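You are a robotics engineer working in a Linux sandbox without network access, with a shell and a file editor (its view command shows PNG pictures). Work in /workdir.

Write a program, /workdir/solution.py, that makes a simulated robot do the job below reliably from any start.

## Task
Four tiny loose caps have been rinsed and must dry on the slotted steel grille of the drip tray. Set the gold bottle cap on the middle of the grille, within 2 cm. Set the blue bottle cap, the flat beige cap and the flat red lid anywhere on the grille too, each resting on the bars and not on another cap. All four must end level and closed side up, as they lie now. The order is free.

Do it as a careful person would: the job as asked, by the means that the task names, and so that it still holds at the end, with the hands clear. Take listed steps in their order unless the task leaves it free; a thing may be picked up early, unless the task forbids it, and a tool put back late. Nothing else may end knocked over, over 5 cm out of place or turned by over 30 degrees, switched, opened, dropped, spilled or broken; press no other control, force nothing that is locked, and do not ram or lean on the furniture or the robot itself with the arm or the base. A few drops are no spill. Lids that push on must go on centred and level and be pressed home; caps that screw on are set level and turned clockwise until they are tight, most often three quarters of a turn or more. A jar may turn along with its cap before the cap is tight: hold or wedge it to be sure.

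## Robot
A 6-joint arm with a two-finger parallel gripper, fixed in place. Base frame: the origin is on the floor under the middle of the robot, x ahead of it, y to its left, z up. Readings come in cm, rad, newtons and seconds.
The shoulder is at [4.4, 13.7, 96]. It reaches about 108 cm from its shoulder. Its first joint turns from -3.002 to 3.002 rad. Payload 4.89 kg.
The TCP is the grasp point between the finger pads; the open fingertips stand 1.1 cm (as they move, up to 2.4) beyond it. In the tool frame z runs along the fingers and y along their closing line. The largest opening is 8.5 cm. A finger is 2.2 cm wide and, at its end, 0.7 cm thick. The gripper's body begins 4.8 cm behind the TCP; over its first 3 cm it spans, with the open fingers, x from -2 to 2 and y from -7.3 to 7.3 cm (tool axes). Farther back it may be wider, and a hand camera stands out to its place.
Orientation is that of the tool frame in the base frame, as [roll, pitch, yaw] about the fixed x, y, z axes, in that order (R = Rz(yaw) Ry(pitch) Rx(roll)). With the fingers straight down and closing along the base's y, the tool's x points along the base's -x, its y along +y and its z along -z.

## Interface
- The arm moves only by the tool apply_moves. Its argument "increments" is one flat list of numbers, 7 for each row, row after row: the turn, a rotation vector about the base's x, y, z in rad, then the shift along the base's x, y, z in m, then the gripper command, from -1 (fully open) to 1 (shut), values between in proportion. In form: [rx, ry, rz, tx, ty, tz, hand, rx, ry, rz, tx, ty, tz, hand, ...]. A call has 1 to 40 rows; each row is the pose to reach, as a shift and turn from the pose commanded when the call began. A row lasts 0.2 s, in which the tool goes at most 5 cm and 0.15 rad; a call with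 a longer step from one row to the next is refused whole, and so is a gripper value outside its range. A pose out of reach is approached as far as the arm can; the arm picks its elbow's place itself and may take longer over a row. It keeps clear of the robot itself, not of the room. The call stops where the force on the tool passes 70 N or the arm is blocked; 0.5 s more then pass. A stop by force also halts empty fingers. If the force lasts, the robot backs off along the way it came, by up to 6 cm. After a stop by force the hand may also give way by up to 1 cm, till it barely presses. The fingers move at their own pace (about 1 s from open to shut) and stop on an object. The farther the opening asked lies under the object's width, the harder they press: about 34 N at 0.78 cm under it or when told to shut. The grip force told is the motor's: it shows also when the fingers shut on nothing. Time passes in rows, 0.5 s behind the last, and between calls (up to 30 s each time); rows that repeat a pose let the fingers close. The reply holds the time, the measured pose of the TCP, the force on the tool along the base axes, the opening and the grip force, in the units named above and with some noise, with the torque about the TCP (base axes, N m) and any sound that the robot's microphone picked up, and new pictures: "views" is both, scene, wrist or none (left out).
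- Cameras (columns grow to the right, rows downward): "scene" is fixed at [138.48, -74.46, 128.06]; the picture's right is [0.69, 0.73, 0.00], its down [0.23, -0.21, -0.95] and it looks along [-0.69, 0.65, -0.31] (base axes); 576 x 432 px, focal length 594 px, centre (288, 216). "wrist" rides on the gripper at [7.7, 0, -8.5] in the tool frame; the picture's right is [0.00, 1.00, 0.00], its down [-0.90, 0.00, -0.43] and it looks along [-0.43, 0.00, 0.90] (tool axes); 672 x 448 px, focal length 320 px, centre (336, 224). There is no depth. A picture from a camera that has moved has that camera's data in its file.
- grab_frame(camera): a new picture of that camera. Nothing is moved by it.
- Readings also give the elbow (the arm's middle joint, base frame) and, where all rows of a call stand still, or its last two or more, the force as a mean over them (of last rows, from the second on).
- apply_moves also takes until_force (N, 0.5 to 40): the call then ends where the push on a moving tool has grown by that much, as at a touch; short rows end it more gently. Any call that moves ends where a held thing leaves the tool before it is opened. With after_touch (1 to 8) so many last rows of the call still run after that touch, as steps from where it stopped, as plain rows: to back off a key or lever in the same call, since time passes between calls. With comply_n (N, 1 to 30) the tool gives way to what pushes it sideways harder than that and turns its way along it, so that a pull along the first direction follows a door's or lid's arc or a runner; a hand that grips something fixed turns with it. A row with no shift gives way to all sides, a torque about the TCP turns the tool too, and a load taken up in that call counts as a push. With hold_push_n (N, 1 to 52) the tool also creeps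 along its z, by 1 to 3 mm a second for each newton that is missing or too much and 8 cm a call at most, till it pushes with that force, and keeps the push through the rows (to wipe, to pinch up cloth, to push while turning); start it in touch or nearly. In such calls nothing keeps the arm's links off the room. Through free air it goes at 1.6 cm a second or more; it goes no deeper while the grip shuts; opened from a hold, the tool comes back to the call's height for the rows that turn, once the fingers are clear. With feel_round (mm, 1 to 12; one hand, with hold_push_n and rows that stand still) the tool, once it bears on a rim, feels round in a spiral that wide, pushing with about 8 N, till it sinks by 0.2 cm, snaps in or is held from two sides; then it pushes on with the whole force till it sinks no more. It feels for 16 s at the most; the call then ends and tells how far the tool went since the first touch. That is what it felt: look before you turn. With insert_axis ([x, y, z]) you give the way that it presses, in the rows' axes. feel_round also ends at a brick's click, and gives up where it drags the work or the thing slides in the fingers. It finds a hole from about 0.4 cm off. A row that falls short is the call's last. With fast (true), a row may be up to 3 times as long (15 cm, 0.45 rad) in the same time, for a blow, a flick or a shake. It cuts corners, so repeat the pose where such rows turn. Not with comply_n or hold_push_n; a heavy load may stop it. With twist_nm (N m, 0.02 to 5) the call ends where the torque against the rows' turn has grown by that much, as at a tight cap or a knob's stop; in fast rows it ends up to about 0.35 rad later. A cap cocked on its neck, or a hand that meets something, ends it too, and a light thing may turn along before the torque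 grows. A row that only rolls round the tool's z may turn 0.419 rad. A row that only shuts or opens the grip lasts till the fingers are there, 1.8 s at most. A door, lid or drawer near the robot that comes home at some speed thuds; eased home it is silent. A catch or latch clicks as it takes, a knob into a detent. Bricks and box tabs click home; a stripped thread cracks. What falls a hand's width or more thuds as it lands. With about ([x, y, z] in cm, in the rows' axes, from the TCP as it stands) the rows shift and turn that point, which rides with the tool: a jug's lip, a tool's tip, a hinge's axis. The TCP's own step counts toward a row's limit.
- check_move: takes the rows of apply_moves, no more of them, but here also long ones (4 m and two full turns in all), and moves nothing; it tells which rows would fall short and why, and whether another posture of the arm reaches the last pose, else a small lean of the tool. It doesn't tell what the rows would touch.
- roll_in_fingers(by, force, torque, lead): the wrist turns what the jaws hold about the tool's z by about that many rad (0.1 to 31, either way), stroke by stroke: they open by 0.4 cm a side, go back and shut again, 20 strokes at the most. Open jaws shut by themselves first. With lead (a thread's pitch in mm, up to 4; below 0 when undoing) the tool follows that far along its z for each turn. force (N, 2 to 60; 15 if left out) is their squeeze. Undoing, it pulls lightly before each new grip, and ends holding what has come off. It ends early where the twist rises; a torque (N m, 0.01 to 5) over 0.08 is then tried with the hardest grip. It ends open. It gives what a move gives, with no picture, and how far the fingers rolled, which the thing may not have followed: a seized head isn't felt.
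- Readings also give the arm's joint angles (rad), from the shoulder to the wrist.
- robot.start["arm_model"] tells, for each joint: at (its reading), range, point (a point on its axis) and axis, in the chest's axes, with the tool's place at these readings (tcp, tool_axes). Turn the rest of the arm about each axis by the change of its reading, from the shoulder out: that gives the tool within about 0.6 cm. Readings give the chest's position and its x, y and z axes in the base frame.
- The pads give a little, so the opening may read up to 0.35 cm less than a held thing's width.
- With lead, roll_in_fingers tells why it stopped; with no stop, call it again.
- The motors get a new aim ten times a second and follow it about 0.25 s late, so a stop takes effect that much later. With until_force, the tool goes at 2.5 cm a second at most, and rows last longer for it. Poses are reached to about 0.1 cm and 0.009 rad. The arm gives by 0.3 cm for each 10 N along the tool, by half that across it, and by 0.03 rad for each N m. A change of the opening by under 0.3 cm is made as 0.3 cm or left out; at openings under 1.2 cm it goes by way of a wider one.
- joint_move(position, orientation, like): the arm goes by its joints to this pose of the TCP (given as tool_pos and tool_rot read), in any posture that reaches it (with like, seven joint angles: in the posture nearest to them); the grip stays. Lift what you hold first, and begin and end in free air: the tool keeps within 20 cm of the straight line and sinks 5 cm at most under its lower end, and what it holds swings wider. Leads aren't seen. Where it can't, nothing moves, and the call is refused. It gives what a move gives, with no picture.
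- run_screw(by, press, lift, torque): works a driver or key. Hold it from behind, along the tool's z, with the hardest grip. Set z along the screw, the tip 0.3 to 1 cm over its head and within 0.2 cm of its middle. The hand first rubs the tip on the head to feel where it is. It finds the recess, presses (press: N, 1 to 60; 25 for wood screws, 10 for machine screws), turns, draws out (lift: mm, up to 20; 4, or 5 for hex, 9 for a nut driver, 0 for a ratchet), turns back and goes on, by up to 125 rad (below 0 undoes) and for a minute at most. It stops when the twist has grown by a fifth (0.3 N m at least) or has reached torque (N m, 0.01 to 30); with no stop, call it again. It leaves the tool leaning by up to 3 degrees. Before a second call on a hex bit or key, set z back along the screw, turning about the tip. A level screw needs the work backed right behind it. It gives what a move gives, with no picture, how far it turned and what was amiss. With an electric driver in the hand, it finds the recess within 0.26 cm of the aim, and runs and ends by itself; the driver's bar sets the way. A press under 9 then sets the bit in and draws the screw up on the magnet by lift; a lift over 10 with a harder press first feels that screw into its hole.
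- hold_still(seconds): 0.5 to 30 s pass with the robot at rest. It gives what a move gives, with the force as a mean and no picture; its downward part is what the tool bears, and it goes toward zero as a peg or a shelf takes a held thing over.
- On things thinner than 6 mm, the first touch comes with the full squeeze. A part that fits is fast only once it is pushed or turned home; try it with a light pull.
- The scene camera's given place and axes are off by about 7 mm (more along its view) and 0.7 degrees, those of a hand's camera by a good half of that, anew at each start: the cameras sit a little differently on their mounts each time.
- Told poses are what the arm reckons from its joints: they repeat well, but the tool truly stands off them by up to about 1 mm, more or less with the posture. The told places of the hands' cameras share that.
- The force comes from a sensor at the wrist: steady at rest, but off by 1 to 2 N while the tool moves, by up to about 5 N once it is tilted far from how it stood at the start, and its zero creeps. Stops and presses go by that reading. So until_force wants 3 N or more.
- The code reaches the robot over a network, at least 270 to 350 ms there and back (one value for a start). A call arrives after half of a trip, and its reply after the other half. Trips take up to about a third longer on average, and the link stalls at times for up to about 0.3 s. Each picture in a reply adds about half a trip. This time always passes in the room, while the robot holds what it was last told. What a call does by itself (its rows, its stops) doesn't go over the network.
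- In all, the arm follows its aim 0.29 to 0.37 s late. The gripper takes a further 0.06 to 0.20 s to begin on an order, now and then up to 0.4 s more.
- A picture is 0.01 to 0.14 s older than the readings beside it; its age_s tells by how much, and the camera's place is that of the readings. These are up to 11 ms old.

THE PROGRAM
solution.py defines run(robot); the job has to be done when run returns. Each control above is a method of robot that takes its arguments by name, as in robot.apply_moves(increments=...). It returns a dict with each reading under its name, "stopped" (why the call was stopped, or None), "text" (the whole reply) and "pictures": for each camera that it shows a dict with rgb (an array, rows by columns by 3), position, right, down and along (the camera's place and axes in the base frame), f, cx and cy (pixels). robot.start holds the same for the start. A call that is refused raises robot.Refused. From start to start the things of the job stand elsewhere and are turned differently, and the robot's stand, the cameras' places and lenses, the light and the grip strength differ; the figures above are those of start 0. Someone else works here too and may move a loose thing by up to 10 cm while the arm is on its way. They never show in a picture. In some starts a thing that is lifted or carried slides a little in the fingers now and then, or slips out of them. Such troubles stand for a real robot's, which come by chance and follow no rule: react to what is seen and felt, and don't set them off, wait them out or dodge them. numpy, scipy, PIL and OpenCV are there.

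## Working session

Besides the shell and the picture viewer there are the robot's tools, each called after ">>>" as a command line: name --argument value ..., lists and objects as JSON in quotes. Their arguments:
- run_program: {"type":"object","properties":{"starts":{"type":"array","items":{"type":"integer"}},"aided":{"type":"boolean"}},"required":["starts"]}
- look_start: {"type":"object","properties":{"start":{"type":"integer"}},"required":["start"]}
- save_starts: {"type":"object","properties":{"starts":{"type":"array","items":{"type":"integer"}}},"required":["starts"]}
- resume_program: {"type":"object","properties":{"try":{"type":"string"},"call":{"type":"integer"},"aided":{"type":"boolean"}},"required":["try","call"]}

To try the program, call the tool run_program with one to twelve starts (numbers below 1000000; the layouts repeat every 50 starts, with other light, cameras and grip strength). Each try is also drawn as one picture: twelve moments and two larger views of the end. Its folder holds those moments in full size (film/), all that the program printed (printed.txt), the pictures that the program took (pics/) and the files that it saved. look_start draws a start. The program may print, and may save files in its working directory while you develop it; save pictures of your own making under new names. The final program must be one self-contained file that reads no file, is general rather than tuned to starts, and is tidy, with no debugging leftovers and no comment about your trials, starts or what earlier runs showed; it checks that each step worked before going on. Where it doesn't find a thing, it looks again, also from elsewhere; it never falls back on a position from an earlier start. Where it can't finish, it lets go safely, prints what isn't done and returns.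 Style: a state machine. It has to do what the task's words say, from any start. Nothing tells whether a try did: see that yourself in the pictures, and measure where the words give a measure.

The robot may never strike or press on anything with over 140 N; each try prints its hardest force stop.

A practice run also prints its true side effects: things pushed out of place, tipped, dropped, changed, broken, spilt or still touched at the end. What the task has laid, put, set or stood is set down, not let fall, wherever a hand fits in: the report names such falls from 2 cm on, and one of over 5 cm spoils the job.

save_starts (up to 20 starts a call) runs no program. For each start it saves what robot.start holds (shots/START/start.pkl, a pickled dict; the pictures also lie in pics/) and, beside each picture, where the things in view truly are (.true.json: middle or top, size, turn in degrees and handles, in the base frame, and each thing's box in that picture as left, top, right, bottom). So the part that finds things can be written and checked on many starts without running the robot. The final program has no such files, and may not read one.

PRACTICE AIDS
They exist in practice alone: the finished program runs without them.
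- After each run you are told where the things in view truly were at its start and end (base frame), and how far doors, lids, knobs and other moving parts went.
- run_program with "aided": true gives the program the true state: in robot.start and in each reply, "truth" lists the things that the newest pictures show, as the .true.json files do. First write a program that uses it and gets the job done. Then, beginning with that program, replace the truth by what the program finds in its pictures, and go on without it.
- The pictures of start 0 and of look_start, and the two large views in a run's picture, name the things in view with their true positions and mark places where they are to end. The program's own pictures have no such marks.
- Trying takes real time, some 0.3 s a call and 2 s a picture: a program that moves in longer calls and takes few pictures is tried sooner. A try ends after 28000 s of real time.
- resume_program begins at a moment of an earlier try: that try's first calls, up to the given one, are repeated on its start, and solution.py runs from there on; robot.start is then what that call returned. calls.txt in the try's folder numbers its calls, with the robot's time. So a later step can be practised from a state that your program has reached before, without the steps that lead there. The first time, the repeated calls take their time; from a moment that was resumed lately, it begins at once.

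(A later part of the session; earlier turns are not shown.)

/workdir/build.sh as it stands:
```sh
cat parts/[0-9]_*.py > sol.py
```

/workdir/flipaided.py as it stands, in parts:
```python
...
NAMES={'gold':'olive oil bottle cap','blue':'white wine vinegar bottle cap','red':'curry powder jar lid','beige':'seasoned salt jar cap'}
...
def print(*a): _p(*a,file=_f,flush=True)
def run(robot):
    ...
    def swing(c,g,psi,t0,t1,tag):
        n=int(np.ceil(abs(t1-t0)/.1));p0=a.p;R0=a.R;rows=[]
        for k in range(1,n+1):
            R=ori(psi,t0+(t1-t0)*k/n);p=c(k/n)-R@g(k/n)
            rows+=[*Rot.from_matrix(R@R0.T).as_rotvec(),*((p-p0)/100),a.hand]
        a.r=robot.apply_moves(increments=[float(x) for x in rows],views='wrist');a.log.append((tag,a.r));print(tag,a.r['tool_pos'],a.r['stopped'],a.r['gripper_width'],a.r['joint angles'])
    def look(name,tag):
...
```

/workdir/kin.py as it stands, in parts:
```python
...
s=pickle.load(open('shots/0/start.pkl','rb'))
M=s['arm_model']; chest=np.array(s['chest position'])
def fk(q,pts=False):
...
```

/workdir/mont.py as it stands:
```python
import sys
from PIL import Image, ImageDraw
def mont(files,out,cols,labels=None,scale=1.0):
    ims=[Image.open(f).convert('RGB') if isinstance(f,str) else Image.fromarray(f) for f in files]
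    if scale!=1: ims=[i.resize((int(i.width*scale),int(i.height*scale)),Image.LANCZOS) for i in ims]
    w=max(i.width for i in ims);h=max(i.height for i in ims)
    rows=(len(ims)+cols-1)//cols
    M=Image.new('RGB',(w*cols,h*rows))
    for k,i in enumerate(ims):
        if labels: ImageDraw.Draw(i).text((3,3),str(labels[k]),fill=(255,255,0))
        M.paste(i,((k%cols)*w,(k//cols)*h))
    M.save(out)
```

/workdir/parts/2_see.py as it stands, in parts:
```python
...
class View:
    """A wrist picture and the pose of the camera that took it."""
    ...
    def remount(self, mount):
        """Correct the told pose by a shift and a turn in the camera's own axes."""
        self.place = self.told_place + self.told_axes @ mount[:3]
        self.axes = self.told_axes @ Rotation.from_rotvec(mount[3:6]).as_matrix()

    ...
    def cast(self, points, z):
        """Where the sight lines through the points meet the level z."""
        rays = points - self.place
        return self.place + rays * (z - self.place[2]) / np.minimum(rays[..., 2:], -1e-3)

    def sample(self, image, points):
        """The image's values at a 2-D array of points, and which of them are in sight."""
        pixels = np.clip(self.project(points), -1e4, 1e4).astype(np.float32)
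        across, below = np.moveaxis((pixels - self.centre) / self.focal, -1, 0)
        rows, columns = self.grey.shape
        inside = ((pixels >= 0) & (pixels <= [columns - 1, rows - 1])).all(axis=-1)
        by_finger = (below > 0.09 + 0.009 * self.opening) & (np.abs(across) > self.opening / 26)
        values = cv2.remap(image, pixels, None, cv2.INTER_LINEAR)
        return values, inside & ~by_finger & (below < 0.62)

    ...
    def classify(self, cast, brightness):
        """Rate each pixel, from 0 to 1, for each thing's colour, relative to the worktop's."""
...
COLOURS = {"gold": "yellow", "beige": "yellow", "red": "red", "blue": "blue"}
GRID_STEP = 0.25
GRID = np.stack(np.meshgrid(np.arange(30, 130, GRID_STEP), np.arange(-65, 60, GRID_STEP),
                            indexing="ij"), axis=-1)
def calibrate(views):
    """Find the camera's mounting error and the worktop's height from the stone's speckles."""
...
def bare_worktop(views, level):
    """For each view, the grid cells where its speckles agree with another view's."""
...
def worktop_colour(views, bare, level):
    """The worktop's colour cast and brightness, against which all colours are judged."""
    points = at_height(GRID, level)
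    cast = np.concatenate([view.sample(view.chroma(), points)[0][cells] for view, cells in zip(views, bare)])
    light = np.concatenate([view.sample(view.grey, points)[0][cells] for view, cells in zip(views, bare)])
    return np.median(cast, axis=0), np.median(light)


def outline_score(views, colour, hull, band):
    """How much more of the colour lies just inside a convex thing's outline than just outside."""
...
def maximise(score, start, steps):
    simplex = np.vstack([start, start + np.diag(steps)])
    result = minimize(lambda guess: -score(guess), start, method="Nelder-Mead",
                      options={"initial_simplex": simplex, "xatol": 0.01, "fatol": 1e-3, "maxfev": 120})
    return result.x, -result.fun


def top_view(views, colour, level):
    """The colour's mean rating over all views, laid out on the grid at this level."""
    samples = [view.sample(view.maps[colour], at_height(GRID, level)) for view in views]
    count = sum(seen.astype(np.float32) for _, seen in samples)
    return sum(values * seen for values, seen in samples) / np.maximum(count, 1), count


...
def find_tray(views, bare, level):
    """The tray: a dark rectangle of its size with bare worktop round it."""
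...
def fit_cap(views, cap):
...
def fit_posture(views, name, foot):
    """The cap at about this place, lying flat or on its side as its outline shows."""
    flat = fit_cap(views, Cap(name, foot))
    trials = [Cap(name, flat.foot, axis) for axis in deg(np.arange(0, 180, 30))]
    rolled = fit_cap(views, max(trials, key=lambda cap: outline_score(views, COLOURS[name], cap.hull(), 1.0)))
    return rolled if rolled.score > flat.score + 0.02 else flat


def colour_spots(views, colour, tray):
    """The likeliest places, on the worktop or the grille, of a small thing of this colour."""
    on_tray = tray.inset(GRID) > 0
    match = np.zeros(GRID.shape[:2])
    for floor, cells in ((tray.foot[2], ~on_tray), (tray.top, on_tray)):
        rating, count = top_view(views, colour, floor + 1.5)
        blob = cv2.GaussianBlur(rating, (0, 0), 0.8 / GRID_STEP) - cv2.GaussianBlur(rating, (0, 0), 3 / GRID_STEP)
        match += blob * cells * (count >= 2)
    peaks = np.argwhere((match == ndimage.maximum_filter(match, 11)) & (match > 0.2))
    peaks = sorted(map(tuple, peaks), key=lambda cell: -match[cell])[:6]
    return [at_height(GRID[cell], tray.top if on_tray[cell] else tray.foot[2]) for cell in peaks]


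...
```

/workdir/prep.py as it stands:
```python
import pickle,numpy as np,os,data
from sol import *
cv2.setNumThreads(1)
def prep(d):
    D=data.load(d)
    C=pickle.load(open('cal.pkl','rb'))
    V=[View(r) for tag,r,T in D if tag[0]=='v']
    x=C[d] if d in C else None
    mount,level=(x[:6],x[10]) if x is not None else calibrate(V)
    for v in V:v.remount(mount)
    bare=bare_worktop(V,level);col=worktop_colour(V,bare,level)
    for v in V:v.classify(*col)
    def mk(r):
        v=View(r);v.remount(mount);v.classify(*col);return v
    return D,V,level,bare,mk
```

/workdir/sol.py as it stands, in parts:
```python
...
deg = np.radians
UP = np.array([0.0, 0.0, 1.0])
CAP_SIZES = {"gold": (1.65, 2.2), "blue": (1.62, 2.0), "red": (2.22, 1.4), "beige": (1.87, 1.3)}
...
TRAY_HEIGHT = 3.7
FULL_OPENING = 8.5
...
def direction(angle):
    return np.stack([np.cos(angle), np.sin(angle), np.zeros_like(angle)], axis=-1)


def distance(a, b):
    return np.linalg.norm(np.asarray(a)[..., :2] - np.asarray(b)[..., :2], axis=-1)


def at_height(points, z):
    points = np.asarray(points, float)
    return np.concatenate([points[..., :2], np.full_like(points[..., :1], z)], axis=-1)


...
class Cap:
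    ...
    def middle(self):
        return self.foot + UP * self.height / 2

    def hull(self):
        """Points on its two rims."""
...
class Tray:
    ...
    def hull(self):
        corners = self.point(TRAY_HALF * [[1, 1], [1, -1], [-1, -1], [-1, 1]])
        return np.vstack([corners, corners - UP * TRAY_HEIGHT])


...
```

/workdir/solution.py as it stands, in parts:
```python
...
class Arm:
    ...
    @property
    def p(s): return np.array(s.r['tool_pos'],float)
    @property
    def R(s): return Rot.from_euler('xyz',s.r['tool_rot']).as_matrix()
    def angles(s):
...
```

```bash
cd /workdir; python - <<'E'
s=open('parts/2_see.py').read()
i=s.index('def colour_spots')
s=s[:i]+'''def colour_spots(views, colour, tray, clutter):
    """The likeliest places, on the worktop or the grille, of a low thing of this colour."""
    on_tray = tray.inset(GRID) > 0
    low = on_tray | (look_up(clutter, GRID, TALL) < 8)
    match = np.zeros(GRID.shape[:2])
    for floor, cells in ((tray.foot[2], ~on_tray), (tray.top, on_tray)):
        rating, count = top_view(views, colour, floor + 1.5)
        core, around = (cv2.GaussianBlur(rating, (0, 0), size / GRID_STEP) for size in (0.8, 3.0))
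        match += (core - around) * (cells & low & (count >= 2))
    peaks = np.argwhere((match == ndimage.maximum_filter(match, 11)) & (match > 0.2))
    peaks = sorted(map(tuple, peaks), key=lambda cell: -match[cell])[:5]
    return [at_height(GRID[cell], tray.top if on_tray[cell] else tray.foot[2]) for cell in peaks]


def warmth(views, cap):
    """How far the cap's colour lies toward orange: beige is warmer than gold."""
    points = (cap.middle + 0.6 * (cap.hull() - cap.middle))[None]
    samples = [view.sample(view.maps["warmth"], points) for view in views]
    values = np.concatenate([values[seen] for values, seen in samples])
    return np.median(values) if len(values) else np.inf


def find_caps(views, tray, clutter):
    """The caps that the views show, by name."""
    spots = {colour: colour_spots(views, colour, tray, clutter) for colour in set(COLOURS.values())}
    fits = [fit_posture(views, name, foot) for name in CAP_SIZES for foot in spots[COLOURS[name]]]
    fits = [cap for cap in fits if cap.score > 0.4 and (
        cap.name not in WARMTH or WARMTH[cap.name][0] < warmth(views, cap) < WARMTH[cap.name][1])]
    caps = {}
    for cap in sorted(fits, key=lambda cap: -cap.score):
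        if cap.name not in caps and all(distance(cap.foot, other.foot) > 1.2 for other in caps.values()):
            caps[cap.name] = cap
    return caps


def roughness(view, cap):
    """How uneven a flat-lying cap's upper face looks: a closed top is smooth, a hollow is not."""
    x, y = np.meshgrid(*[np.linspace(-0.8, 0.8, 25)] * 2)
    points = cap.foot + np.stack([x * cap.radius, y * cap.radius, np.full_like(x, cap.height)], axis=-1)
    values, seen = view.sample(view.rgb.astype(np.float32), points)
    face = np.hypot(x, y) <= 0.8
    if not seen[face].all():
        return np.nan
    x, y, shades = x[face], y[face], np.log(values[face] + 10)
    basis = np.stack([x ** i * y ** j for i in range(4) for j in range(4 - i)], axis=-1)
    return np.std(shades - basis @ np.linalg.lstsq(basis, shades, rcond=None)[0])


def look_up(table, points, outside):
    """The table's values at the points; it covers the grid's area in cells of any size."""
    size = GRID_STEP * len(GRID) / len(table)
    cells = np.floor((points[..., :2] - GRID[0, 0] + GRID_STEP / 2) / size).astype(int)
    inside = ((cells >= 0) & (cells < table.shape)).all(axis=-1)
    cells = np.clip(cells, 0, np.array(table.shape) - 1)
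    return np.where(inside, table[cells[..., 0], cells[..., 1]], outside)


def carve(views, bare, level):
    """For each cm of the worktop, the lowest height at which a sight line passes to bare stone."""
    cells = (GRID[1::4, 1::4] + GRID[2::4, 2::4]) / 2
    heights = np.full(cells.shape[:2], TALL)
    for rise in np.arange(TALL - 1, -1, -1):
        for view, clear in zip(views, bare):
            heights[look_up(clear, view.cast(at_height(cells, level + rise), level), False)] = rise
    return heights


class Scene:
    """The tray, the caps and the height of everything else, as one survey shows them."""

    def __init__(self, views, bare, tray):
        self.tray, self.level = tray, tray.foot[2]
        self.caps = find_caps(views, tray, carve(views, bare, self.level))
        cells = GRID[2::4, 2::4]
        room = ndimage.distance_transform_edt(bare.any(axis=0))[2::4, 2::4] * GRID_STEP
        self.open_places = at_height(cells[::3, ::3][room[::3, ::3] > 5], self.level)

        clear = bare.astype(np.uint8)
        for view, mask in zip(views, clear):
            for cap in self.caps.values():
                if view.sample(view.grey, cap.middle[None, None])[1].all():
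                    shadow = (view.cast(cap.hull(), self.level)[:, 1::-1] - GRID[0, 0, ::-1]) / GRID_STEP
                    outline = cv2.convexHull(np.round(shadow).astype(np.int32))
                    cv2.fillConvexPoly(mask, outline, 1)
                    cv2.polylines(mask, [outline], True, 1, round(3 / GRID_STEP))
        heights = carve(views, clear.astype(bool), self.level)
        worktop = np.zeros(heights.shape, np.uint8)
        cv2.fillConvexPoly(worktop, cv2.convexHull(np.argwhere(room > 1)[:, ::-1].astype(np.int32)), 1)
        heights[(worktop == 0) & (cells[..., 0] < 65)] = 0
        inset = tray.inset(cells)
        heights[(inset > -1.5) | ((inset > -5) & (heights <= TRAY_HEIGHT + 1))] = 0
        heights = ndimage.grey_opening(heights, size=2)
        self.clutter = ndimage.grey_dilation(1.25 * heights, size=3)

    def surface(self, points, margin, without):
        """The height of whatever stands within the margin of each point, but for one cap."""
        z = self.level + look_up(self.clutter, points, 0.0)
        z = np.where(self.tray.inset(points) > -margin, np.maximum(z, self.tray.top), z)
        for cap in self.caps.values():
            if cap.name != without:
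                near = distance(points, cap.foot) < cap.radius + margin
                z = np.where(near, np.maximum(z, cap.foot[2] + cap.height), z)
        return z


'''
s=s.replace('''GRID_STEP = 0.25
''','''WARMTH = {"gold": (-0.4, 0.3), "beige": (0.2, 0.55)}
TALL = 25.0
GRID_STEP = 0.25
''').replace("np.arange(-65, 60, GRID_STEP)","np.arange(-66, 60, GRID_STEP)")
open('parts/2_see.py','w').write(s)
E
sh build.sh
cat > t2.py <<'E'
from prep import *
from mont import mont
import time,glob
from multiprocessing import Pool
def one(d):
    D,V,level,bare,mk=prep(d);T=D[6][2];t=time.time()
    tray=find_tray(V,bare,level);S=Scene(V,bare,tray)
    msg=d[5:]+f' {time.time()-t:.1f} '+' '.join(f"{n}:{S.caps[n].score:.2f}/{distance(S.caps[n].foot,T[data.NAMES[n]]['centre']):.2f}{'' if S.caps[n].axis is None else 'SIDE'}" if n in S.caps else n+':NONE' for n in CAP_SIZES)
    z=S.surface(at_height(GRID[::2,::2],0),0,None)-level
    im=cv2.applyColorMap(np.uint8(np.clip(z*12,0,255)),cv2.COLORMAP_TURBO)[...,::-1].copy()
    for n,t in T.items():
        if n.endswith('jar') or n in('ramekin',): cv2.circle(im,(int((t['centre'][1]+66)*2),int((t['centre'][0]-30)*2)),int(t['size'][0]),(255,255,255),1)
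    for p in S.open_places: im[int((p[0]-30)*2),int((p[1]+66)*2)]=255
    return msg,np.ascontiguousarray(im[::-1,::-1])
if __name__=='__main__':
    ds=data.RUNS[::2]+sorted(glob.glob('runs/008*'))+[data.RUNS[13]]
    R=Pool(2).map(one,ds)
    for m,_ in R:print(m)
    mont([r[1] for r in R],'v/a.png',6,ds)
E
python t2.py
```

```text
004_start0 4.1 gold:0.53/0.11 blue:0.87/0.11 red:0.87/0.11 beige:0.86/0.14
004_start20 4.2 gold:0.72/0.03 blue:0.84/0.10 red:0.80/0.05 beige:0.85/0.03
005_start10 3.9 gold:0.64/0.04 blue:0.87/0.16 red:0.77/0.04 beige:0.83/0.10
005_start12 3.9 gold:0.76/0.01 blue:0.87/0.11 red:0.78/0.01 beige:0.82/0.05
005_start3 4.2 gold:0.70/0.06 blue:0.87/0.16 red:0.78/0.06 beige:0.84/0.11
005_start5 3.7 gold:0.59/0.22 blue:0.86/0.19 red:0.74/0.21 beige:0.88/0.20
005_start7 3.5 gold:0.60/0.05 blue:0.86/0.05 red:0.74/0.04 beige:0.88/0.01
005_start9 3.9 gold:0.75/0.09 blue:0.87/0.02 red:0.86/0.09 beige:0.85/0.10
006_start14 4.1 gold:0.66/0.06 blue:0.87/0.08 red:0.85/0.08 beige:0.85/0.11
006_start16 3.9 gold:0.70/0.06 blue:0.87/0.09 red:0.83/0.09 beige:0.86/0.04
006_start19 3.9 gold:0.64/0.29 blue:0.87/0.31 red:0.78/0.21 beige:0.82/0.21
006_start22 4.2 gold:0.71/0.06 blue:0.85/0.07 red:0.85/0.07 beige:0.84/0.07
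006_start24 3.5 gold:0.63/0.17 blue:0.84/0.17 red:0.79/0.16 beige:0.86/0.19
006_start26 3.8 gold:0.74/0.12 blue:0.88/0.09 red:0.83/0.11 beige:0.87/0.14
008_start10 2.6 gold:0.57/0.06 blue:0.81/0.18 red:0.70/0.08 beige:0.79/0.14
008_start15 3.7 gold:0.82/0.05 blue:0.89/0.09 red:0.88/0.06 beige:0.86/0.05
008_start18 3.6 gold:0.70/0.17 blue:0.86/0.20 red:0.81/0.14 beige:0.83/0.20
008_start19 3.6 gold:0.62/0.11 blue:0.78/0.17 red:0.71/0.06 beige:0.76/0.13
008_start24 3.9 gold:0.67/0.06 blue:0.87/0.09 red:0.80/0.06 beige:0.86/0.04
008_start26 3.6 gold:0.72/0.07 blue:0.88/0.12 red:0.85/0.04 beige:0.86/0.15
008_start27 3.0 gold:0.74/0.14 blue:0.89/0.12 red:0.77/0.14 beige:0.85/0.17
008_start28 3.6 gold:0.70/0.08 blue:0.86/0.09 red:0.77/0.09 beige:0.83/0.14
008_start29 3.4 gold:0.65/0.12 blue:0.83/0.02 red:0.79/0.07 beige:0.86/0.07
005_start8 3.4 gold:0.72/0.12 blue:0.87/0.05 red:0.79/0.12 beige:0.84/0.05
```

View /workdir/v/a.png

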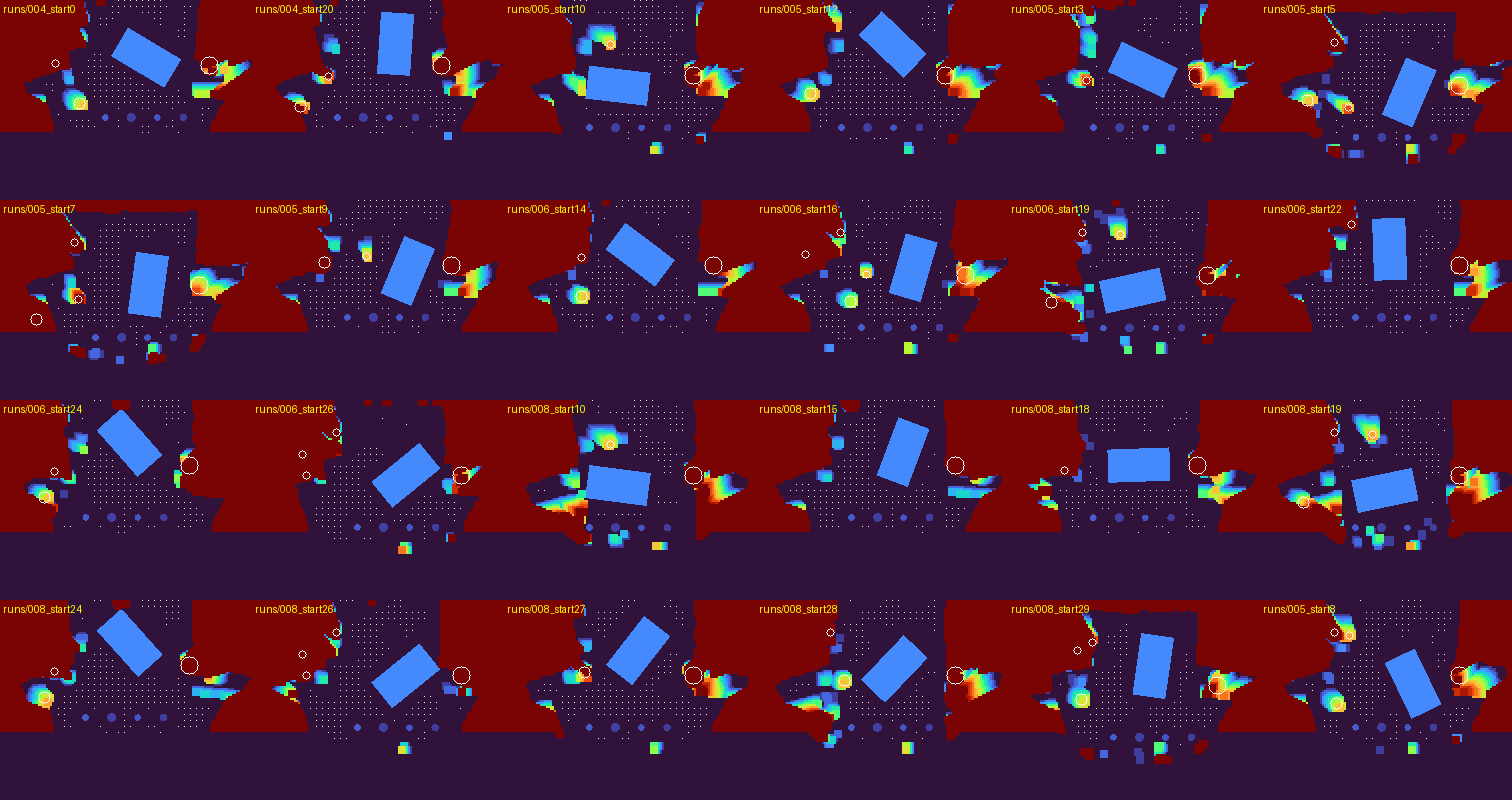

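```bash
cd /workdir; python - <<'E'
s=open('parts/2_see.py').read()
s=s.replace("""        by_finger = (below > 0.09 + 0.009 * self.opening) & (np.abs(across) > self.opening / 26)
""","""        beside = np.abs(across) - self.opening / 26
        by_finger = (beside > 0) & (below > 0.09 + 0.008 * self.opening + 0.6 * np.maximum(beside - 0.1, 0))
""")
open('parts/2_see.py','w').write(s)
E
cat > parts/3_move.py <<'E'
# ---------------------------------------------------------------------- the arm
# A pose is [x, y, z, heading, tilt] of the tool centre point.

FIRST_AXIS = np.array([6.0, 0.0, 0.0])      # from the chest
SIDE_OFFSET, WRIST_LINK, TOOL_LENGTH, LONGEST_SPAN = 13.4, 10.0, 24.2, 80.6
FINGER_HALF_WIDTH = 1.1


class Trouble(Exception):
    """A step did not work; the program lets go, backs off and looks again."""


def attitude(pose):
    """The tool's axes, as columns, for one pose or an array of them."""
    ahead, tilt = direction(pose[..., 3]), pose[..., 4, None]
    return np.stack([np.cos(tilt) * ahead + np.sin(tilt) * UP, np.cross(ahead, UP),
                     np.sin(tilt) * ahead - np.cos(tilt) * UP], axis=-1)


def to_room(pose, points):
    """Points of the tool frame in the base frame."""
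    return pose[..., None, :3] + points @ np.swapaxes(attitude(pose), -1, -2)


def shifted(pose, shift):
    return pose + np.r_[shift, 0.0, 0.0]


def withdrawn(pose, rise):
    """The pose drawn up by this much, and a little back along the hand's lean."""
    return shifted(pose, rise * (UP - 0.5 * np.sin(pose[4]) * direction(pose[3])))


def fingertip(opening):
    """How far the fingertips stand beyond the tool centre point."""
    return np.interp(opening, [0, 3.44, 4.7, 5.92, 7.2, 8.5], [2.39, 2.32, 2.16, 1.92, 1.57, 1.09])


def hand_points(*openings):
    """Points on the fingers at these openings and on the hand and camera, in the tool frame."""
    sections = ((0, 1.1, 0.8), (1.5, 1.1, 1.1), (2.6, 1.1, 1.9), (3.7, 1.3, 2.7), (5, 2, 3.3), (8, 2, 3.3))
    points = [(x * half, side * (opening / 2 + y * thick), fingertip(opening) - back)
              for opening in openings for back, half, thick in sections
              for x in (-1, 0, 1) for y in (0, 1) for side in (-1, 1)]
    ring = direction(deg(np.arange(0, 360, 45)))
    points += [p for z, radius in ((-7, 4), (-11, 4.5), (-16, 4.5), (-21, 5), (-26, 6.5))
               for p in radius * ring + z * UP]
    points += itertools.product((5.5, 10), (-2.3, 2.3), (-10.8, -6.2))
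    points += itertools.product((-6.3,), (-2.5, 2.5), (-14, -10))
    return np.array(points, float)


class Arm:
    def __init__(self, robot):
        self.robot, self.reply = robot, robot.start
        self.base = np.array(robot.start["chest position"]) + FIRST_AXIS
        self.opening = FULL_OPENING

    @property
    def axes(self):
        return Rotation.from_euler("xyz", self.reply["tool_rot"]).as_matrix()

    @property
    def pose(self):
        """The measured pose, with the heading unwound as the last joint has it."""
        axes, joints = self.axes, self.reply["joint angles"]
        rough = np.pi + joints[0] - joints[-1]
        heading = rough + (np.arctan2(axes[0, 1], -axes[1, 1]) - rough + np.pi) % (2 * np.pi) - np.pi
        return np.r_[self.reply["tool_pos"], heading, np.arctan2(axes[2, 0], -axes[2, 2])]

    def bearing(self, point):
        """The heading that points from the robot at this point."""
        return np.arctan2(point[1] - self.base[1], point[0] - self.base[0])

    def reaches(self, poses):
        poses = np.atleast_2d(poses)
        along = attitude(poses)[..., 2]
        wrist = poses[:, :3] - TOOL_LENGTH * along - self.base
        swing = np.arctan2(wrist[:, 1], wrist[:, 0]) - np.arcsin(
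            SIDE_OFFSET / np.maximum(distance(wrist, [0, 0]), SIDE_OFFSET))
        side = direction(swing + np.pi / 2)
        link = np.cross(along, side)
        link /= np.linalg.norm(link, axis=-1, keepdims=True)
        return (np.linalg.norm(wrist - WRIST_LINK * link - SIDE_OFFSET * side, axis=-1) < LONGEST_SPAN).all()

    def follow(self, waypoints, step=4.0, rest=0, **options):
        """Go through the poses, `step` cm a row at most; tells whether the move was stopped."""
        poses = [self.pose]
        for goal in np.atleast_2d(waypoints):
            change = goal - poses[-1]
            count = max(np.linalg.norm(change[:3]) / step, np.linalg.norm(change[3:]) / 0.13, 1)
            poses += list(np.linspace(poses[-1], goal, int(np.ceil(count)) + 1)[1:])
        poses = np.array(poses[1:] + poses[-1:] * rest)
        for part in np.array_split(poses, (len(poses) + 39) // 40):
            turns = Rotation.from_matrix(attitude(part) @ self.axes.T).as_rotvec()
            grip = np.full(len(part), 1 - 2 * self.opening / FULL_OPENING)
            rows = np.c_[turns, (part[:, :3] - self.pose[:3]) / 100, grip]
            self.reply = self.robot.apply_moves(increments=rows.ravel().tolist(), **options)
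            if self.reply["stopped"] or np.linalg.norm(self.pose[:3] - part[-1, :3]) > 1.0:
                return True
        return False

    def go(self, waypoints, **options):
        if self.follow(waypoints, **options):
            raise Trouble(f"a move ended early ({self.reply['stopped'] or 'it fell short'})")

    def grip(self, opening, **options):
        self.opening = min(opening, FULL_OPENING)
        row = [0.0] * 6 + [1 - 2 * self.opening / FULL_OPENING]
        self.reply = self.robot.apply_moves(increments=row * 4, **options)


# ---------------------------------------------------------------------- planning

FINGER_GAP = 0.4                            # between the lowest fingertip corner and the surface
OPEN_BY, SQUEEZE_BY, RELEASE_BY = 2.0, 0.6, 1.2
TILTS = deg([20, 25, 30, 35, 40, 45, 50, 10, 0])
TURN_FROM, TURN_TO = deg(-35), deg(55)      # the tilts between which a cap gets a quarter turn
SWINGS = deg(np.arange(8, 340, 10))         # headings, from the bearing, that the last joint allows


@dataclass
class Transfer:
    """One pick and set-down."""
    cap: Cap
    pick: np.ndarray
    place: np.ndarray
    upright: bool               # whether the cap is known to end closed side up

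    @property
    def held(self):
        """The cap's rims in the tool frame."""
        return (self.cap.hull() - self.pick[:3]) @ attitude(self.pick)


def corner(cap, tilt):
    """The lowest fingertip corner in the tool frame, with the fingers on the cap."""
    return np.array([-FINGER_HALF_WIDTH if tilt >= 0 else FINGER_HALF_WIDTH, 0.0, fingertip(2 * cap.radius)])


def grasp_pose(cap, heading, tilt, lead=None):
    """The pose whose lowest finger corner is just off the surface, `lead` short of the cap's middle."""
    if lead is None:
        lead = np.interp(tilt, deg([0, 20, 45]), [FINGER_HALF_WIDTH, 0.4, 0.0])
    pose = np.r_[cap.foot + FINGER_GAP * UP - lead * direction(heading), heading, tilt]
    return shifted(pose, -attitude(pose) @ corner(cap, tilt))


class Planner:
    def __init__(self, arm, scene):
        self.arm, self.scene = arm, scene

    def shortfall(self, poses, points, margin, without):
        """How far each pose would have to rise for these tool points to clear everything."""
        points = to_room(np.asarray(poses), points)
        return (self.scene.surface(points, margin, without) - points[..., 2]).max(axis=-1)

    def fits(self, pose, cap, opened_by):
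        """Whether the hand can stand here round the cap, and come and go."""
        poses = [withdrawn(pose, rise) for rise in (0, 2, 5, 9)] + [shifted(pose, 2.5 * UP)]
        points = hand_points(2 * cap.radius, 2 * cap.radius + opened_by)
        return self.arm.reaches(poses) and self.shortfall(poses, points, 0.45, cap.name).max() < 0.01

    def route(self, start, end, points, gap, without=None):
        """Waypoints from above one pose to above another, as low and as straight as is safe."""
        side = np.cross(end[:3] - start[:3], UP) / max(distance(start, end), 1.0)
        routes = []
        for share, aside in [(0.5, 0)] + list(itertools.product((0.3, 0.5, 0.7, 0.85), (-4, 4, -8, 8, -14, 14))):
            via = shifted(start + share * (end - start), aside * side)
            poses = np.vstack([np.linspace(a, b, 2 + int(max(distance(a, b) / 1.8, np.abs(b - a)[3:].max() / 0.1)))
                               for a, b in ((start, via), (via, end))])
            poses = np.delete(poses, np.flatnonzero(~np.diff(poses, axis=0).any(axis=1)), axis=0)
            needed = poses[:, 2] + np.maximum(self.shortfall(poses, points, 1.0, without) + gap, 0)
            apart = np.abs(np.subtract.outer(*[np.arange(len(poses))] * 2))
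            raised = np.maximum(poses[:, 2], (needed - 1.8 * np.maximum(apart - 0.6, 0)).max(axis=1))
            cost = len(poses) + 0.5 * (raised - poses[:, 2]).sum() + 0.3 * abs(aside)
            poses[:, 2] = raised
            if self.arm.reaches(poses):
                routes.append((cost, poses))
        return min(routes, key=lambda route: route[0])[1] if routes else None

    def carry_route(self, start, end, held, name):
        """The cap is kept low all the way, so that it can't fall far."""
        low = min(start[2], end[2])
        points = np.vstack([hand_points(np.ptp(held[:, 1])), held[::2]])
        return self.route(*(np.r_[pose[:2], low, pose[3:]] for pose in (start, end)), points, 1.5, name)

    def headings(self, cap):
        """The headings from which the cap can be taken, the handiest first."""
        bearing = self.arm.bearing(cap.foot)
        if cap.axis is None:
            return bearing + SWINGS
        swings = np.sort((cap.axis + np.array([0, np.pi]) - bearing) % (2 * np.pi))
        return bearing + swings[swings < SWINGS[-1]]

    def first_grasp(self, cap, headings, tilt, opened_by):
        poses = (grasp_pose(cap, heading, tilt) for heading in headings)
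        return next((pose for pose in poses if self.fits(pose, cap, opened_by)), None)

    def transfer(self, cap, goal, upright):
        """A way to carry the cap, as it lies, to where `goal` lies."""
        for count in (3, len(SWINGS)):
            for tilt in TILTS:
                ends = self.headings(goal)[:count] if goal.axis is None else [goal.axis]
                place = self.first_grasp(goal, ends, tilt, RELEASE_BY)
                pick = None if place is None else self.first_grasp(cap, self.headings(cap)[:count], tilt, OPEN_BY)
                if pick is not None:
                    transfer = Transfer(cap, pick, place, upright)
                    if self.carry_route(pick, place, transfer.held, cap.name) is not None:
                        return transfer
        return None

    def quarter_turn(self, cap):
        """A way to tip the cap by a quarter turn where it lies."""
        if cap.foot[2] > self.scene.level + 1:
            return None
        across = self.arm.bearing(cap.foot) + np.pi / 2
        radius, length = CAP_SIZES[cap.name]
        height_after = 2 * radius if cap.axis is None else length
        lead = height_after / 2 - FINGER_GAP - 2 * FINGER_HALF_WIDTH * np.sin(TURN_TO)
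        for heading in sorted(self.headings(cap), key=lambda heading: abs(heading - across)):
            if abs(heading - across) > deg(35):
                break
            pick = grasp_pose(cap, heading, TURN_FROM, lead)
            place = np.r_[cap.foot + UP * height_after / 2, heading, TURN_TO]
            place = shifted(place, -attitude(place) @ attitude(pick).T @ (cap.middle - pick[:3]))
            if self.fits(pick, cap, OPEN_BY) and self.fits(place, cap, RELEASE_BY):
                return Transfer(cap, pick, place, False)
        return None

    def to_open_place(self, cap, upright):
        """A way to move the cap to the nearest bare place with room to work on it."""
        places = self.scene.open_places
        for foot in places[np.argsort(distance(places, cap.foot))]:
            axis = None if cap.axis is None else self.arm.bearing(foot) + np.pi / 2
            goal = replace(cap, foot=foot, axis=axis)
            steep = grasp_pose(goal, self.headings(goal)[0], TILTS.max())
            if distance(foot, cap.foot) > 2 and self.quarter_turn(goal) and self.fits(steep, goal, OPEN_BY):
                transfer = self.transfer(cap, goal, upright)
                if transfer:
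                    return transfer
        return None

    def grille_places(self, cap, count):
        """Well-spaced places for `count` more caps round the middle, the farthest first."""
        tray = self.scene.tray
        taken = [tray.point([0, 0])] + [other.foot for other in self.scene.caps.values() if other is not cap]
        places = []
        for offset in itertools.product(np.linspace(-11, 11, 13), (-4, 0, 4)):
            goal = replace(cap, foot=tray.point(offset))
            room = distance(taken, goal.foot).min()
            tilts = (tilt for tilt in TILTS[:-2]
                     if self.first_grasp(goal, self.headings(goal)[:3], tilt, RELEASE_BY) is not None)
            tilt = next(tilts, None) if room > 5.2 else None
            if tilt is not None:
                places.append((goal.foot, room, tilt + 0.1 * (offset[1] != 0)))

        def merit(choice):
            gaps = [distance(a[0], b[0]) for a, b in itertools.combinations(choice, 2)]
            return min(gaps + [room for _, room, _ in choice] + [7.5]) - 2 * sum(cost for *_, cost in choice)

        best = max(itertools.combinations(places, min(count, len(places))), key=merit)
        farthest_first = sorted(best, key=lambda place: -distance(place[0], self.arm.base))
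        return [foot for foot, *_ in farthest_first + places]


E
cat > parts/4_task.py <<'E'
# ---------------------------------------------------------------------- the job

LOOK_HEIGHT = 28.0              # above the shoulder
# Lookouts as (x, y, swing from the bearing, tilt), the angles in degrees.
TURNING_LOOKOUTS = [(62, -5, 175, 0), (70, -5, 95, 15)]
LOOKOUTS = [(84, 6, 8, 40), (84, -20, 8, 40), (62, -24, 8, 32), (48, -22, 12, 27), (48, 8, 8, 27), (62, 12, 8, 32)]
OUTER_LOOKOUTS = [(74, 22, 8, 25), (52, 28, 8, 20), (46, -6, 8, 15), (52, -42, 8, 20), (76, -36, 8, 25),
                  (76, -8, 60, 25)]
MIDDLE_TOLERANCE = 1.2
MAX_ROUNDS = 30


class Job:
    """The state machine: each state is a method that returns the next one."""

    def __init__(self, robot):
        self.arm = Arm(robot)
        self.mount = self.level = self.colour = self.scene = self.planner = None
        self.upright = {}       # where each cap was last known to lie closed side up
        self.inverted = {}      # and where it was seen open side up
        self.transfer = self.held = self.reference = None
        self.rounds = 0

    def run(self):
        state = self.survey
        while state:
            try:
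                state = state()
            except (Trouble, self.arm.robot.Refused) as trouble:
                print(f"{state.__name__}: {trouble}")
                self.rounds += 1
                state = self.retreat if state not in (self.retreat, self.survey) else self.give_up

    # ------------------------------------------------------------------ helpers

    def view(self):
        """The last reply's picture, ready for use."""
        view = View(self.arm.reply)
        view.remount(self.mount)
        view.classify(*self.colour)
        return view

    def lookout(self, x, y, swing, tilt):
        return np.array([x, y, self.arm.base[2] + LOOK_HEIGHT, self.arm.bearing([x, y]) + deg(swing), deg(tilt)])

    def look_from(self, lookouts):
        views = []
        for lookout in lookouts:
            self.arm.go(self.lookout(*lookout), step=4.5, rest=3, views="wrist")
            views.append(View(self.arm.reply))
        return views

    def travel(self, pose, **options):
        """Take the empty hand to this pose, or as near above it as things allow."""
        route = self.planner.route(self.arm.pose, pose, hand_points(self.arm.opening, FULL_OPENING), 1.5)
        if route is None:
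            raise Trouble("no clear way for the hand")
        self.arm.go(np.vstack([route[:1], route[1:-1:2], route[-1:]]), step=4.5, **options)

    def known(self, record, cap):
        return cap.axis is None and cap.name in record and distance(record[cap.name], cap.foot) < 1.5

    def in_place(self, cap):
        off_middle = distance(cap.foot, self.scene.tray.foot)
        if cap.name == "gold":
            placed = off_middle < MIDDLE_TOLERANCE
        else:
            placed = off_middle > 4.5 and self.scene.tray.inset(cap.foot) > cap.radius + 1.2
        return placed and self.known(self.upright, cap)

    def undone(self):
        caps = self.scene.caps if self.scene else {}
        return [name for name in CAP_SIZES if name not in caps or not self.in_place(caps[name])]

    def held_shift(self):
        """Where the cap's outline shows it in the fingers, from where it should be."""
        view, pose = self.view(), self.arm.pose
        colour = COLOURS[self.transfer.cap.name]
        view.opening = np.inf

        def score(guess, band):
            return outline_score([view], colour, to_room(pose, self.transfer.held + [guess[0], 0, guess[1]]), band)

        down = attitude(pose)[2, [0, 2]] * -1
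        guess = max((down * slide for slide in np.arange(0, 2.1, 0.3)), key=lambda guess: score(guess, 0.5))
        guess, match = maximise(lambda guess: score(guess, 0.3), guess, [0.15, 0.15])
        return np.array([guess[0], 0.0, guess[1]]) if match > 0.3 else None

    def check_hold(self):
        width = self.arm.reply["gripper_width"]
        if abs(width - 2 * self.transfer.cap.radius) > 0.3 or self.arm.reply["grasp_force"] < 5:
            raise Trouble(f"the {self.transfer.cap.name} cap is not in the fingers (opening {width} cm)")

    # ------------------------------------------------------------------ states

    def survey(self):
        """Look over the worktop, and from more places if something is missing."""
        self.arm.opening = FULL_OPENING
        first, views, self.scene = self.mount is None, [], None
        for lookouts in (TURNING_LOOKOUTS * first + LOOKOUTS, OUTER_LOOKOUTS):
            views += self.look_from(lookouts)
            if self.mount is None:
                self.mount, self.level = calibrate(views) or (None, None)
            if self.mount is None:
                continue
            for view in views:
                view.remount(self.mount)
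            bare = bare_worktop(views, self.level)
            self.colour = worktop_colour(views, bare, self.level)
            for view in views:
                view.classify(*self.colour)
            tray = find_tray(views, bare, self.level)
            self.scene = Scene(views, bare, tray) if tray else None
            if self.scene and len(self.scene.caps) == len(CAP_SIZES):
                break
        if not self.scene:
            print("The drip tray is not to be seen.")
            return self.give_up
        if first:
            self.upright = {name: cap.foot for name, cap in self.scene.caps.items()}
        self.planner = Planner(self.arm, self.scene)
        return self.choose

    def choose(self):
        """Decide on the next thing to do for the first cap that is not yet in its place."""
        undone = self.undone()
        if not undone:
            return self.finish
        if self.rounds >= MAX_ROUNDS:
            return self.give_up
        for cap in (self.scene.caps[name] for name in undone if name in self.scene.caps):
            if cap.axis is not None or self.known(self.inverted, cap):
                self.transfer = self.planner.quarter_turn(cap) or self.planner.to_open_place(cap, False)
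            elif not self.known(self.upright, cap):
                self.doubtful = cap
                return self.examine
            else:
                others = len(set(undone) - {"gold"})
                feet = [self.scene.tray.point([0, 0])] if cap.name == "gold" else self.planner.grille_places(cap, others)
                transfers = (self.planner.transfer(cap, replace(cap, foot=foot), True) for foot in feet[:6])
                self.transfer = next(filter(None, transfers), None)
                if not self.transfer and self.planner.first_grasp(
                        cap, self.planner.headings(cap), TILTS.max(), OPEN_BY) is None:
                    self.transfer = self.planner.to_open_place(cap, True)
            if self.transfer:
                return self.approach
        return self.give_up

    def examine(self):
        """Look closely, from two sides, at a cap that has moved, to see which way up it lies."""
        cap, views = self.doubtful, []
        self.rounds += 1
        bearing = self.arm.bearing(cap.foot)
        for aside in (-6, 6):
            point = cap.foot - 9 * direction(bearing) + aside * direction(bearing + np.pi / 2) + 8 * UP
            poses = (np.r_[point, bearing + SWINGS[0], tilt] for tilt in TILTS[1:-2])
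            pose = next((pose for pose in poses if self.arm.reaches(pose)), None)
            if pose is None:
                print(f"The {cap.name} cap lies out of reach.")
                del self.scene.caps[cap.name]
                return self.choose
            self.travel(pose, rest=3, views="wrist")
            views.append(self.view())
        seen = fit_posture(views, cap.name, cap.foot)
        if seen.score < 0.4:
            raise Trouble(f"the {cap.name} cap is no longer where it was")
        self.scene.caps[cap.name] = seen
        if seen.axis is None:
            hollow = np.nanmean([roughness(view, seen) for view in views]) > 0.025
            (self.inverted if hollow else self.upright)[cap.name] = seen.foot
        return self.choose

    def approach(self):
        """Come down over the cap in two stages, correcting the aim from a picture at each."""
        transfer, cap, views = self.transfer, self.transfer.cap, []
        self.arm.opening = 2 * cap.radius + OPEN_BY
        for rise in (9, 4):
            self.travel(withdrawn(transfer.pick, rise), rest=3, views="wrist")
            views.append(self.view())
            seen = fit_cap(views, transfer.cap)
            if min(outline_score([view], COLOURS[cap.name], seen.hull(), 0.45) for view in views) < 0.3 \
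                    or distance(seen.foot, cap.foot) > 0.8:
                raise Trouble(f"the {cap.name} cap is no longer where it was")
            transfer.pick = shifted(transfer.pick, seen.foot - transfer.cap.foot)
            transfer.cap = replace(cap, foot=seen.foot)
        return self.grasp

    def grasp(self):
        transfer, arm = self.transfer, self.arm
        if arm.follow([withdrawn(transfer.pick, 2), transfer.pick], step=0.5, until_force=6, views="wrist"):
            if arm.pose[2] > transfer.pick[2] + 0.5:
                raise Trouble("the fingers met something on the way down")
            arm.go(shifted(arm.pose, FINGER_GAP * UP), views="wrist")
        if outline_score([self.view()], COLOURS[transfer.cap.name], transfer.cap.hull(), 0.45) < 0.25:
            raise Trouble(f"the {transfer.cap.name} cap is not between the fingers")
        arm.grip(2 * transfer.cap.radius - SQUEEZE_BY, views="wrist")
        self.check_hold()
        self.upright.pop(transfer.cap.name, None)
        self.inverted.pop(transfer.cap.name, None)
        self.reference, self.slide = self.held_shift(), np.zeros(3)
        arm.go(shifted(arm.pose, 1.5 * UP), step=0.8, views="wrist")
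        return self.carry

    def carry(self):
        """Check the hold, then go on by one leg: up to the top of a climb, or to the end."""
        transfer, arm = self.transfer, self.arm
        self.check_hold()
        shift = self.held_shift()
        if shift is not None and self.reference is not None:
            slide = shift - self.reference
            if np.linalg.norm(slide - self.slide) > 0.45:
                print(f"The {transfer.cap.name} cap has slid by {np.linalg.norm(slide):.1f} cm in the fingers.")
                self.slide = slide
        self.place = shifted(transfer.place, -attitude(transfer.place) @ self.slide)
        if distance(arm.pose, self.place) < 0.3 and np.abs(arm.pose - self.place)[3:].max() < 0.03:
            return self.set_down
        route = self.planner.carry_route(arm.pose, self.place, transfer.held + self.slide, transfer.cap.name)
        if route is None:
            print("There is no way on; the cap is set down here.")
            self.place, transfer.upright = shifted(arm.pose, -1.5 * UP), False
            return self.set_down
        top = np.argmax(route[:, 2] > route[:, 2].max() - 0.3)
        if distance(route[top], arm.pose) > 8 and distance(route[top], self.place) > 3:
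            route = route[:top + 1]
        arm.go(route, step=2.8, views="wrist")
        return self.carry

    def set_down(self):
        """Lower the cap till it touches, and let go."""
        transfer, arm = self.transfer, self.arm
        cap, place = transfer.cap, self.place
        touched = arm.follow(shifted(place, 0.6 * UP), step=0.25, until_force=4)
        touched = touched or arm.follow(shifted(place, -0.7 * UP), step=0.08, until_force=3)
        touched = touched or arm.follow(shifted(place, -(TRAY_HEIGHT + 0.7) * UP), step=0.15, until_force=3)
        self.check_hold()
        if transfer.upright and touched and abs(arm.pose[2] - place[2]) < 0.7:
            self.upright[cap.name] = to_room(arm.pose, transfer.held + self.slide).mean(axis=0)
        self.rounds += 1
        return self.retreat

    def retreat(self):
        """Open the fingers and take the hand up, clear of everything."""
        arm = self.arm
        if self.transfer and arm.opening < 2 * self.transfer.cap.radius:
            arm.grip(2 * self.transfer.cap.radius + RELEASE_BY)
        pose = arm.pose
        top = self.lookout(*LOOKOUTS[0])[2]
        if pose[2] < top - 5:
            arm.follow(withdrawn(pose, 3), step=1.0)
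            arm.follow(withdrawn(pose, min(9, top - pose[2])), step=3.0)
            arm.follow(withdrawn(pose, top - pose[2]))
        return self.survey

    def finish(self):
        print("All four caps lie closed side up on the grille, the gold one in the middle.")

    def give_up(self):
        print("Not done: " + ", ".join(f"the {name} cap" for name in self.undone()) + ".")


def run(robot):
    Job(robot).run()
E
cat > dev.py <<'E'


# ======== development wrapper ========
import pickle as _pk, time as _tm, traceback as _tb
_f=open('trace.txt','w');_p=print
def print(*a): _p(*a,file=_f,flush=True)
class _Spy:
    def __init__(s,robot): s.r=robot;s.start=robot.start;s.Refused=robot.Refused;s.log=[('start',robot.start)];s.tag='';s.T={}
    def apply_moves(s,**k):
        r=s.r.apply_moves(**k);s.log.append((s.tag,r))
        print('     ',len(s.log)-1,s.tag,r['time'],r['tool_pos'],'F',r['contact_force'],'w',r['gripper_width'],r['grasp_force'],(r['stopped'] or '')[:70],[l[:80] for l in r['text'].split('\n')[12:] if not l.startswith(('chest','stopped'))] or '')
        for t in (lambda tr:tr['things'] if isinstance(tr,dict) else tr)(r.get('truth') or []):
            o=s.T.get(t['name'])
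            if o and np.linalg.norm(np.subtract(o['centre'],t['centre']))>.3 and s.tag not in('carry','grasp'): print('   MOVED',t['name'],o['centre'],t['centre'],t['tilt'])
            s.T[t['name']]=t
        return r
def _wrap(name):
    f=getattr(Job,name)
    def g(self):
        self.arm.robot.tag=name;t=_tm.process_time()
        n=f(self)
        if name=='survey' and self.scene: print('SURVEY',round(self.level,2),'tray',self.scene.tray.foot[:2].round(2),round(np.degrees(self.scene.tray.yaw)),round(self.scene.tray.score,2),[(c.name,c.foot.round(1).tolist(),c.axis and round(np.degrees(c.axis)),round(float(c.score),2)) for c in self.scene.caps.values()])
        if name=='choose' and n==self.approach: x=self.transfer;print('PLAN',x.cap.name,x.pick[:3].round(1),np.degrees(x.pick[3:]).round(),x.place[:3].round(1),np.degrees(x.place[3:]).round(),round(_tm.process_time()-t,1))
        return n
    g.__name__=name;setattr(Job,name,g)
for _n in 'survey choose examine approach grasp carry set_down retreat'.split(): _wrap(_n)
_hs=Job.held_shift
def _hs2(self):
    s=_hs(self);print('   shift',None if s is None else s.round(2));return s
Job.held_shift=_hs2
_ro=roughness
def roughness(v,c):
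    r=_ro(v,c);print('   ROUGH',c.name,round(float(r),4));return r
def run(robot):
    s=_Spy(robot);j=Job(s)
    try: _main(j)
    except Exception: print(_tb.format_exc());raise
    finally: _pk.dump(s.log,open('log.pkl','wb'));_pk.dump((j.mount,j.level,j.colour),open('cal.pkl','wb'))
def _main(j): j.run()
E
cat > build.sh <<'E'
cat parts/[0-9]_*.py > sol.py
cat sol.py dev.py $1 > solution.py
E
sh build.sh; python -c "import sol"; df -h /workdir | tail -1; du -sh runs
```

```text
/dev/vda        252G  3.4G   78G   5% /
1.9G	runs
```

>>> run_program --starts '[7,24]' --aided true

```text
start 7: the program ran to its end; ended at 253 s after 84 calls; force stops 0; side effects: none; picture: runs/009_start7/film.png
truly, at the start (base frame, cm): olive oil bottle cap middle [61.0, 12.0, 94.1], turned -90.0 degrees; drip tray middle [87.7, -14.3, 94.8], turned 172.0 degrees; seasoned salt jar cap middle [61.0, -27.0, 93.6], turned -90.0 degrees; white wine vinegar bottle cap middle [61.0, -14.0, 94.0], turned -90.0 degrees; curry powder jar lid middle [61.0, -1.0, 93.7], turned -90.0 degrees
truly, at the end (base frame, cm): olive oil bottle cap middle [87.8, -14.3, 97.8], turned -112.0 degrees; drip tray middle [87.7, -14.3, 94.8], turned 172.0 degrees; seasoned salt jar cap middle [78.8, -13.0, 97.3], turned -74.0 degrees; white wine vinegar bottle cap middle [99.4, -12.1, 97.7], turned -83.0 degrees; curry powder jar lid middle [97.9, -20.0, 97.4], turned -102.0 degrees; curry powder jar middle [80.4, 20.7, 98.5], turned -162.0 degrees; stone ground mustard bottle cap middle [97.7, 26.0, 108.6], turned -92.0 degrees; seasoned salt jar middle [70.2, 41.5, 96.5], turned 43.0 degrees; stone ground mustard bottle middle [97.7, 26.0, 101.1], turned -92.0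 degrees
truly, parts that move: grinder head turns from 0 (shut) to 360 (open) degrees: -0 at the start, -0 to -0 on the way, -0 at the end

start 24: the program ran to its end; ended at 253 s after 84 calls; force stops 0; side effects: none; picture: runs/009_start24/film.png
truly, at the start (base frame, cm): olive oil bottle cap middle [71.0, 17.0, 94.1], turned -90.0 degrees; drip tray middle [108.5, -5.2, 94.8], turned 41.0 degrees; seasoned salt jar cap middle [71.0, -22.0, 93.6], turned -90.0 degrees; white wine vinegar bottle cap middle [71.0, -9.0, 94.0], turned -90.0 degrees; curry powder jar lid middle [71.0, 4.0, 93.7], turned -90.0 degrees; seasoned salt jar middle [81.0, 37.7, 96.5], turned -77.0 degrees; curry powder jar middle [94.1, 32.5, 98.5], turned 108.0 degrees
truly, at the end (base frame, cm): olive oil bottle cap middle [108.3, -5.0, 97.8], turned -107.0 degrees; drip tray middle [108.5, -5.2, 94.8], turned 41.0 degrees; seasoned salt jar cap middle [97.2, -9.6, 97.3], turned -77.0 degrees; white wine vinegar bottle cap middle [106.8, -11.9, 97.7], turned -89.0 degrees; curry powder jar lid middle [111.1, 2.8, 97.4], turned -93.0 degrees; seasoned salt jar middle [81.0, 37.7, 96.5], turned -77.0 degrees
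truly, parts that move: kitchen scale tare button slides from 0 (shut) to 2 (open) mm: -0 at the start, -0 to -0 on the way, -0 at the end; grinder head turns from 0 (shut) to 360 (open) degrees: -0 at the start, -0 to -0 on the way, -0 at the end
```

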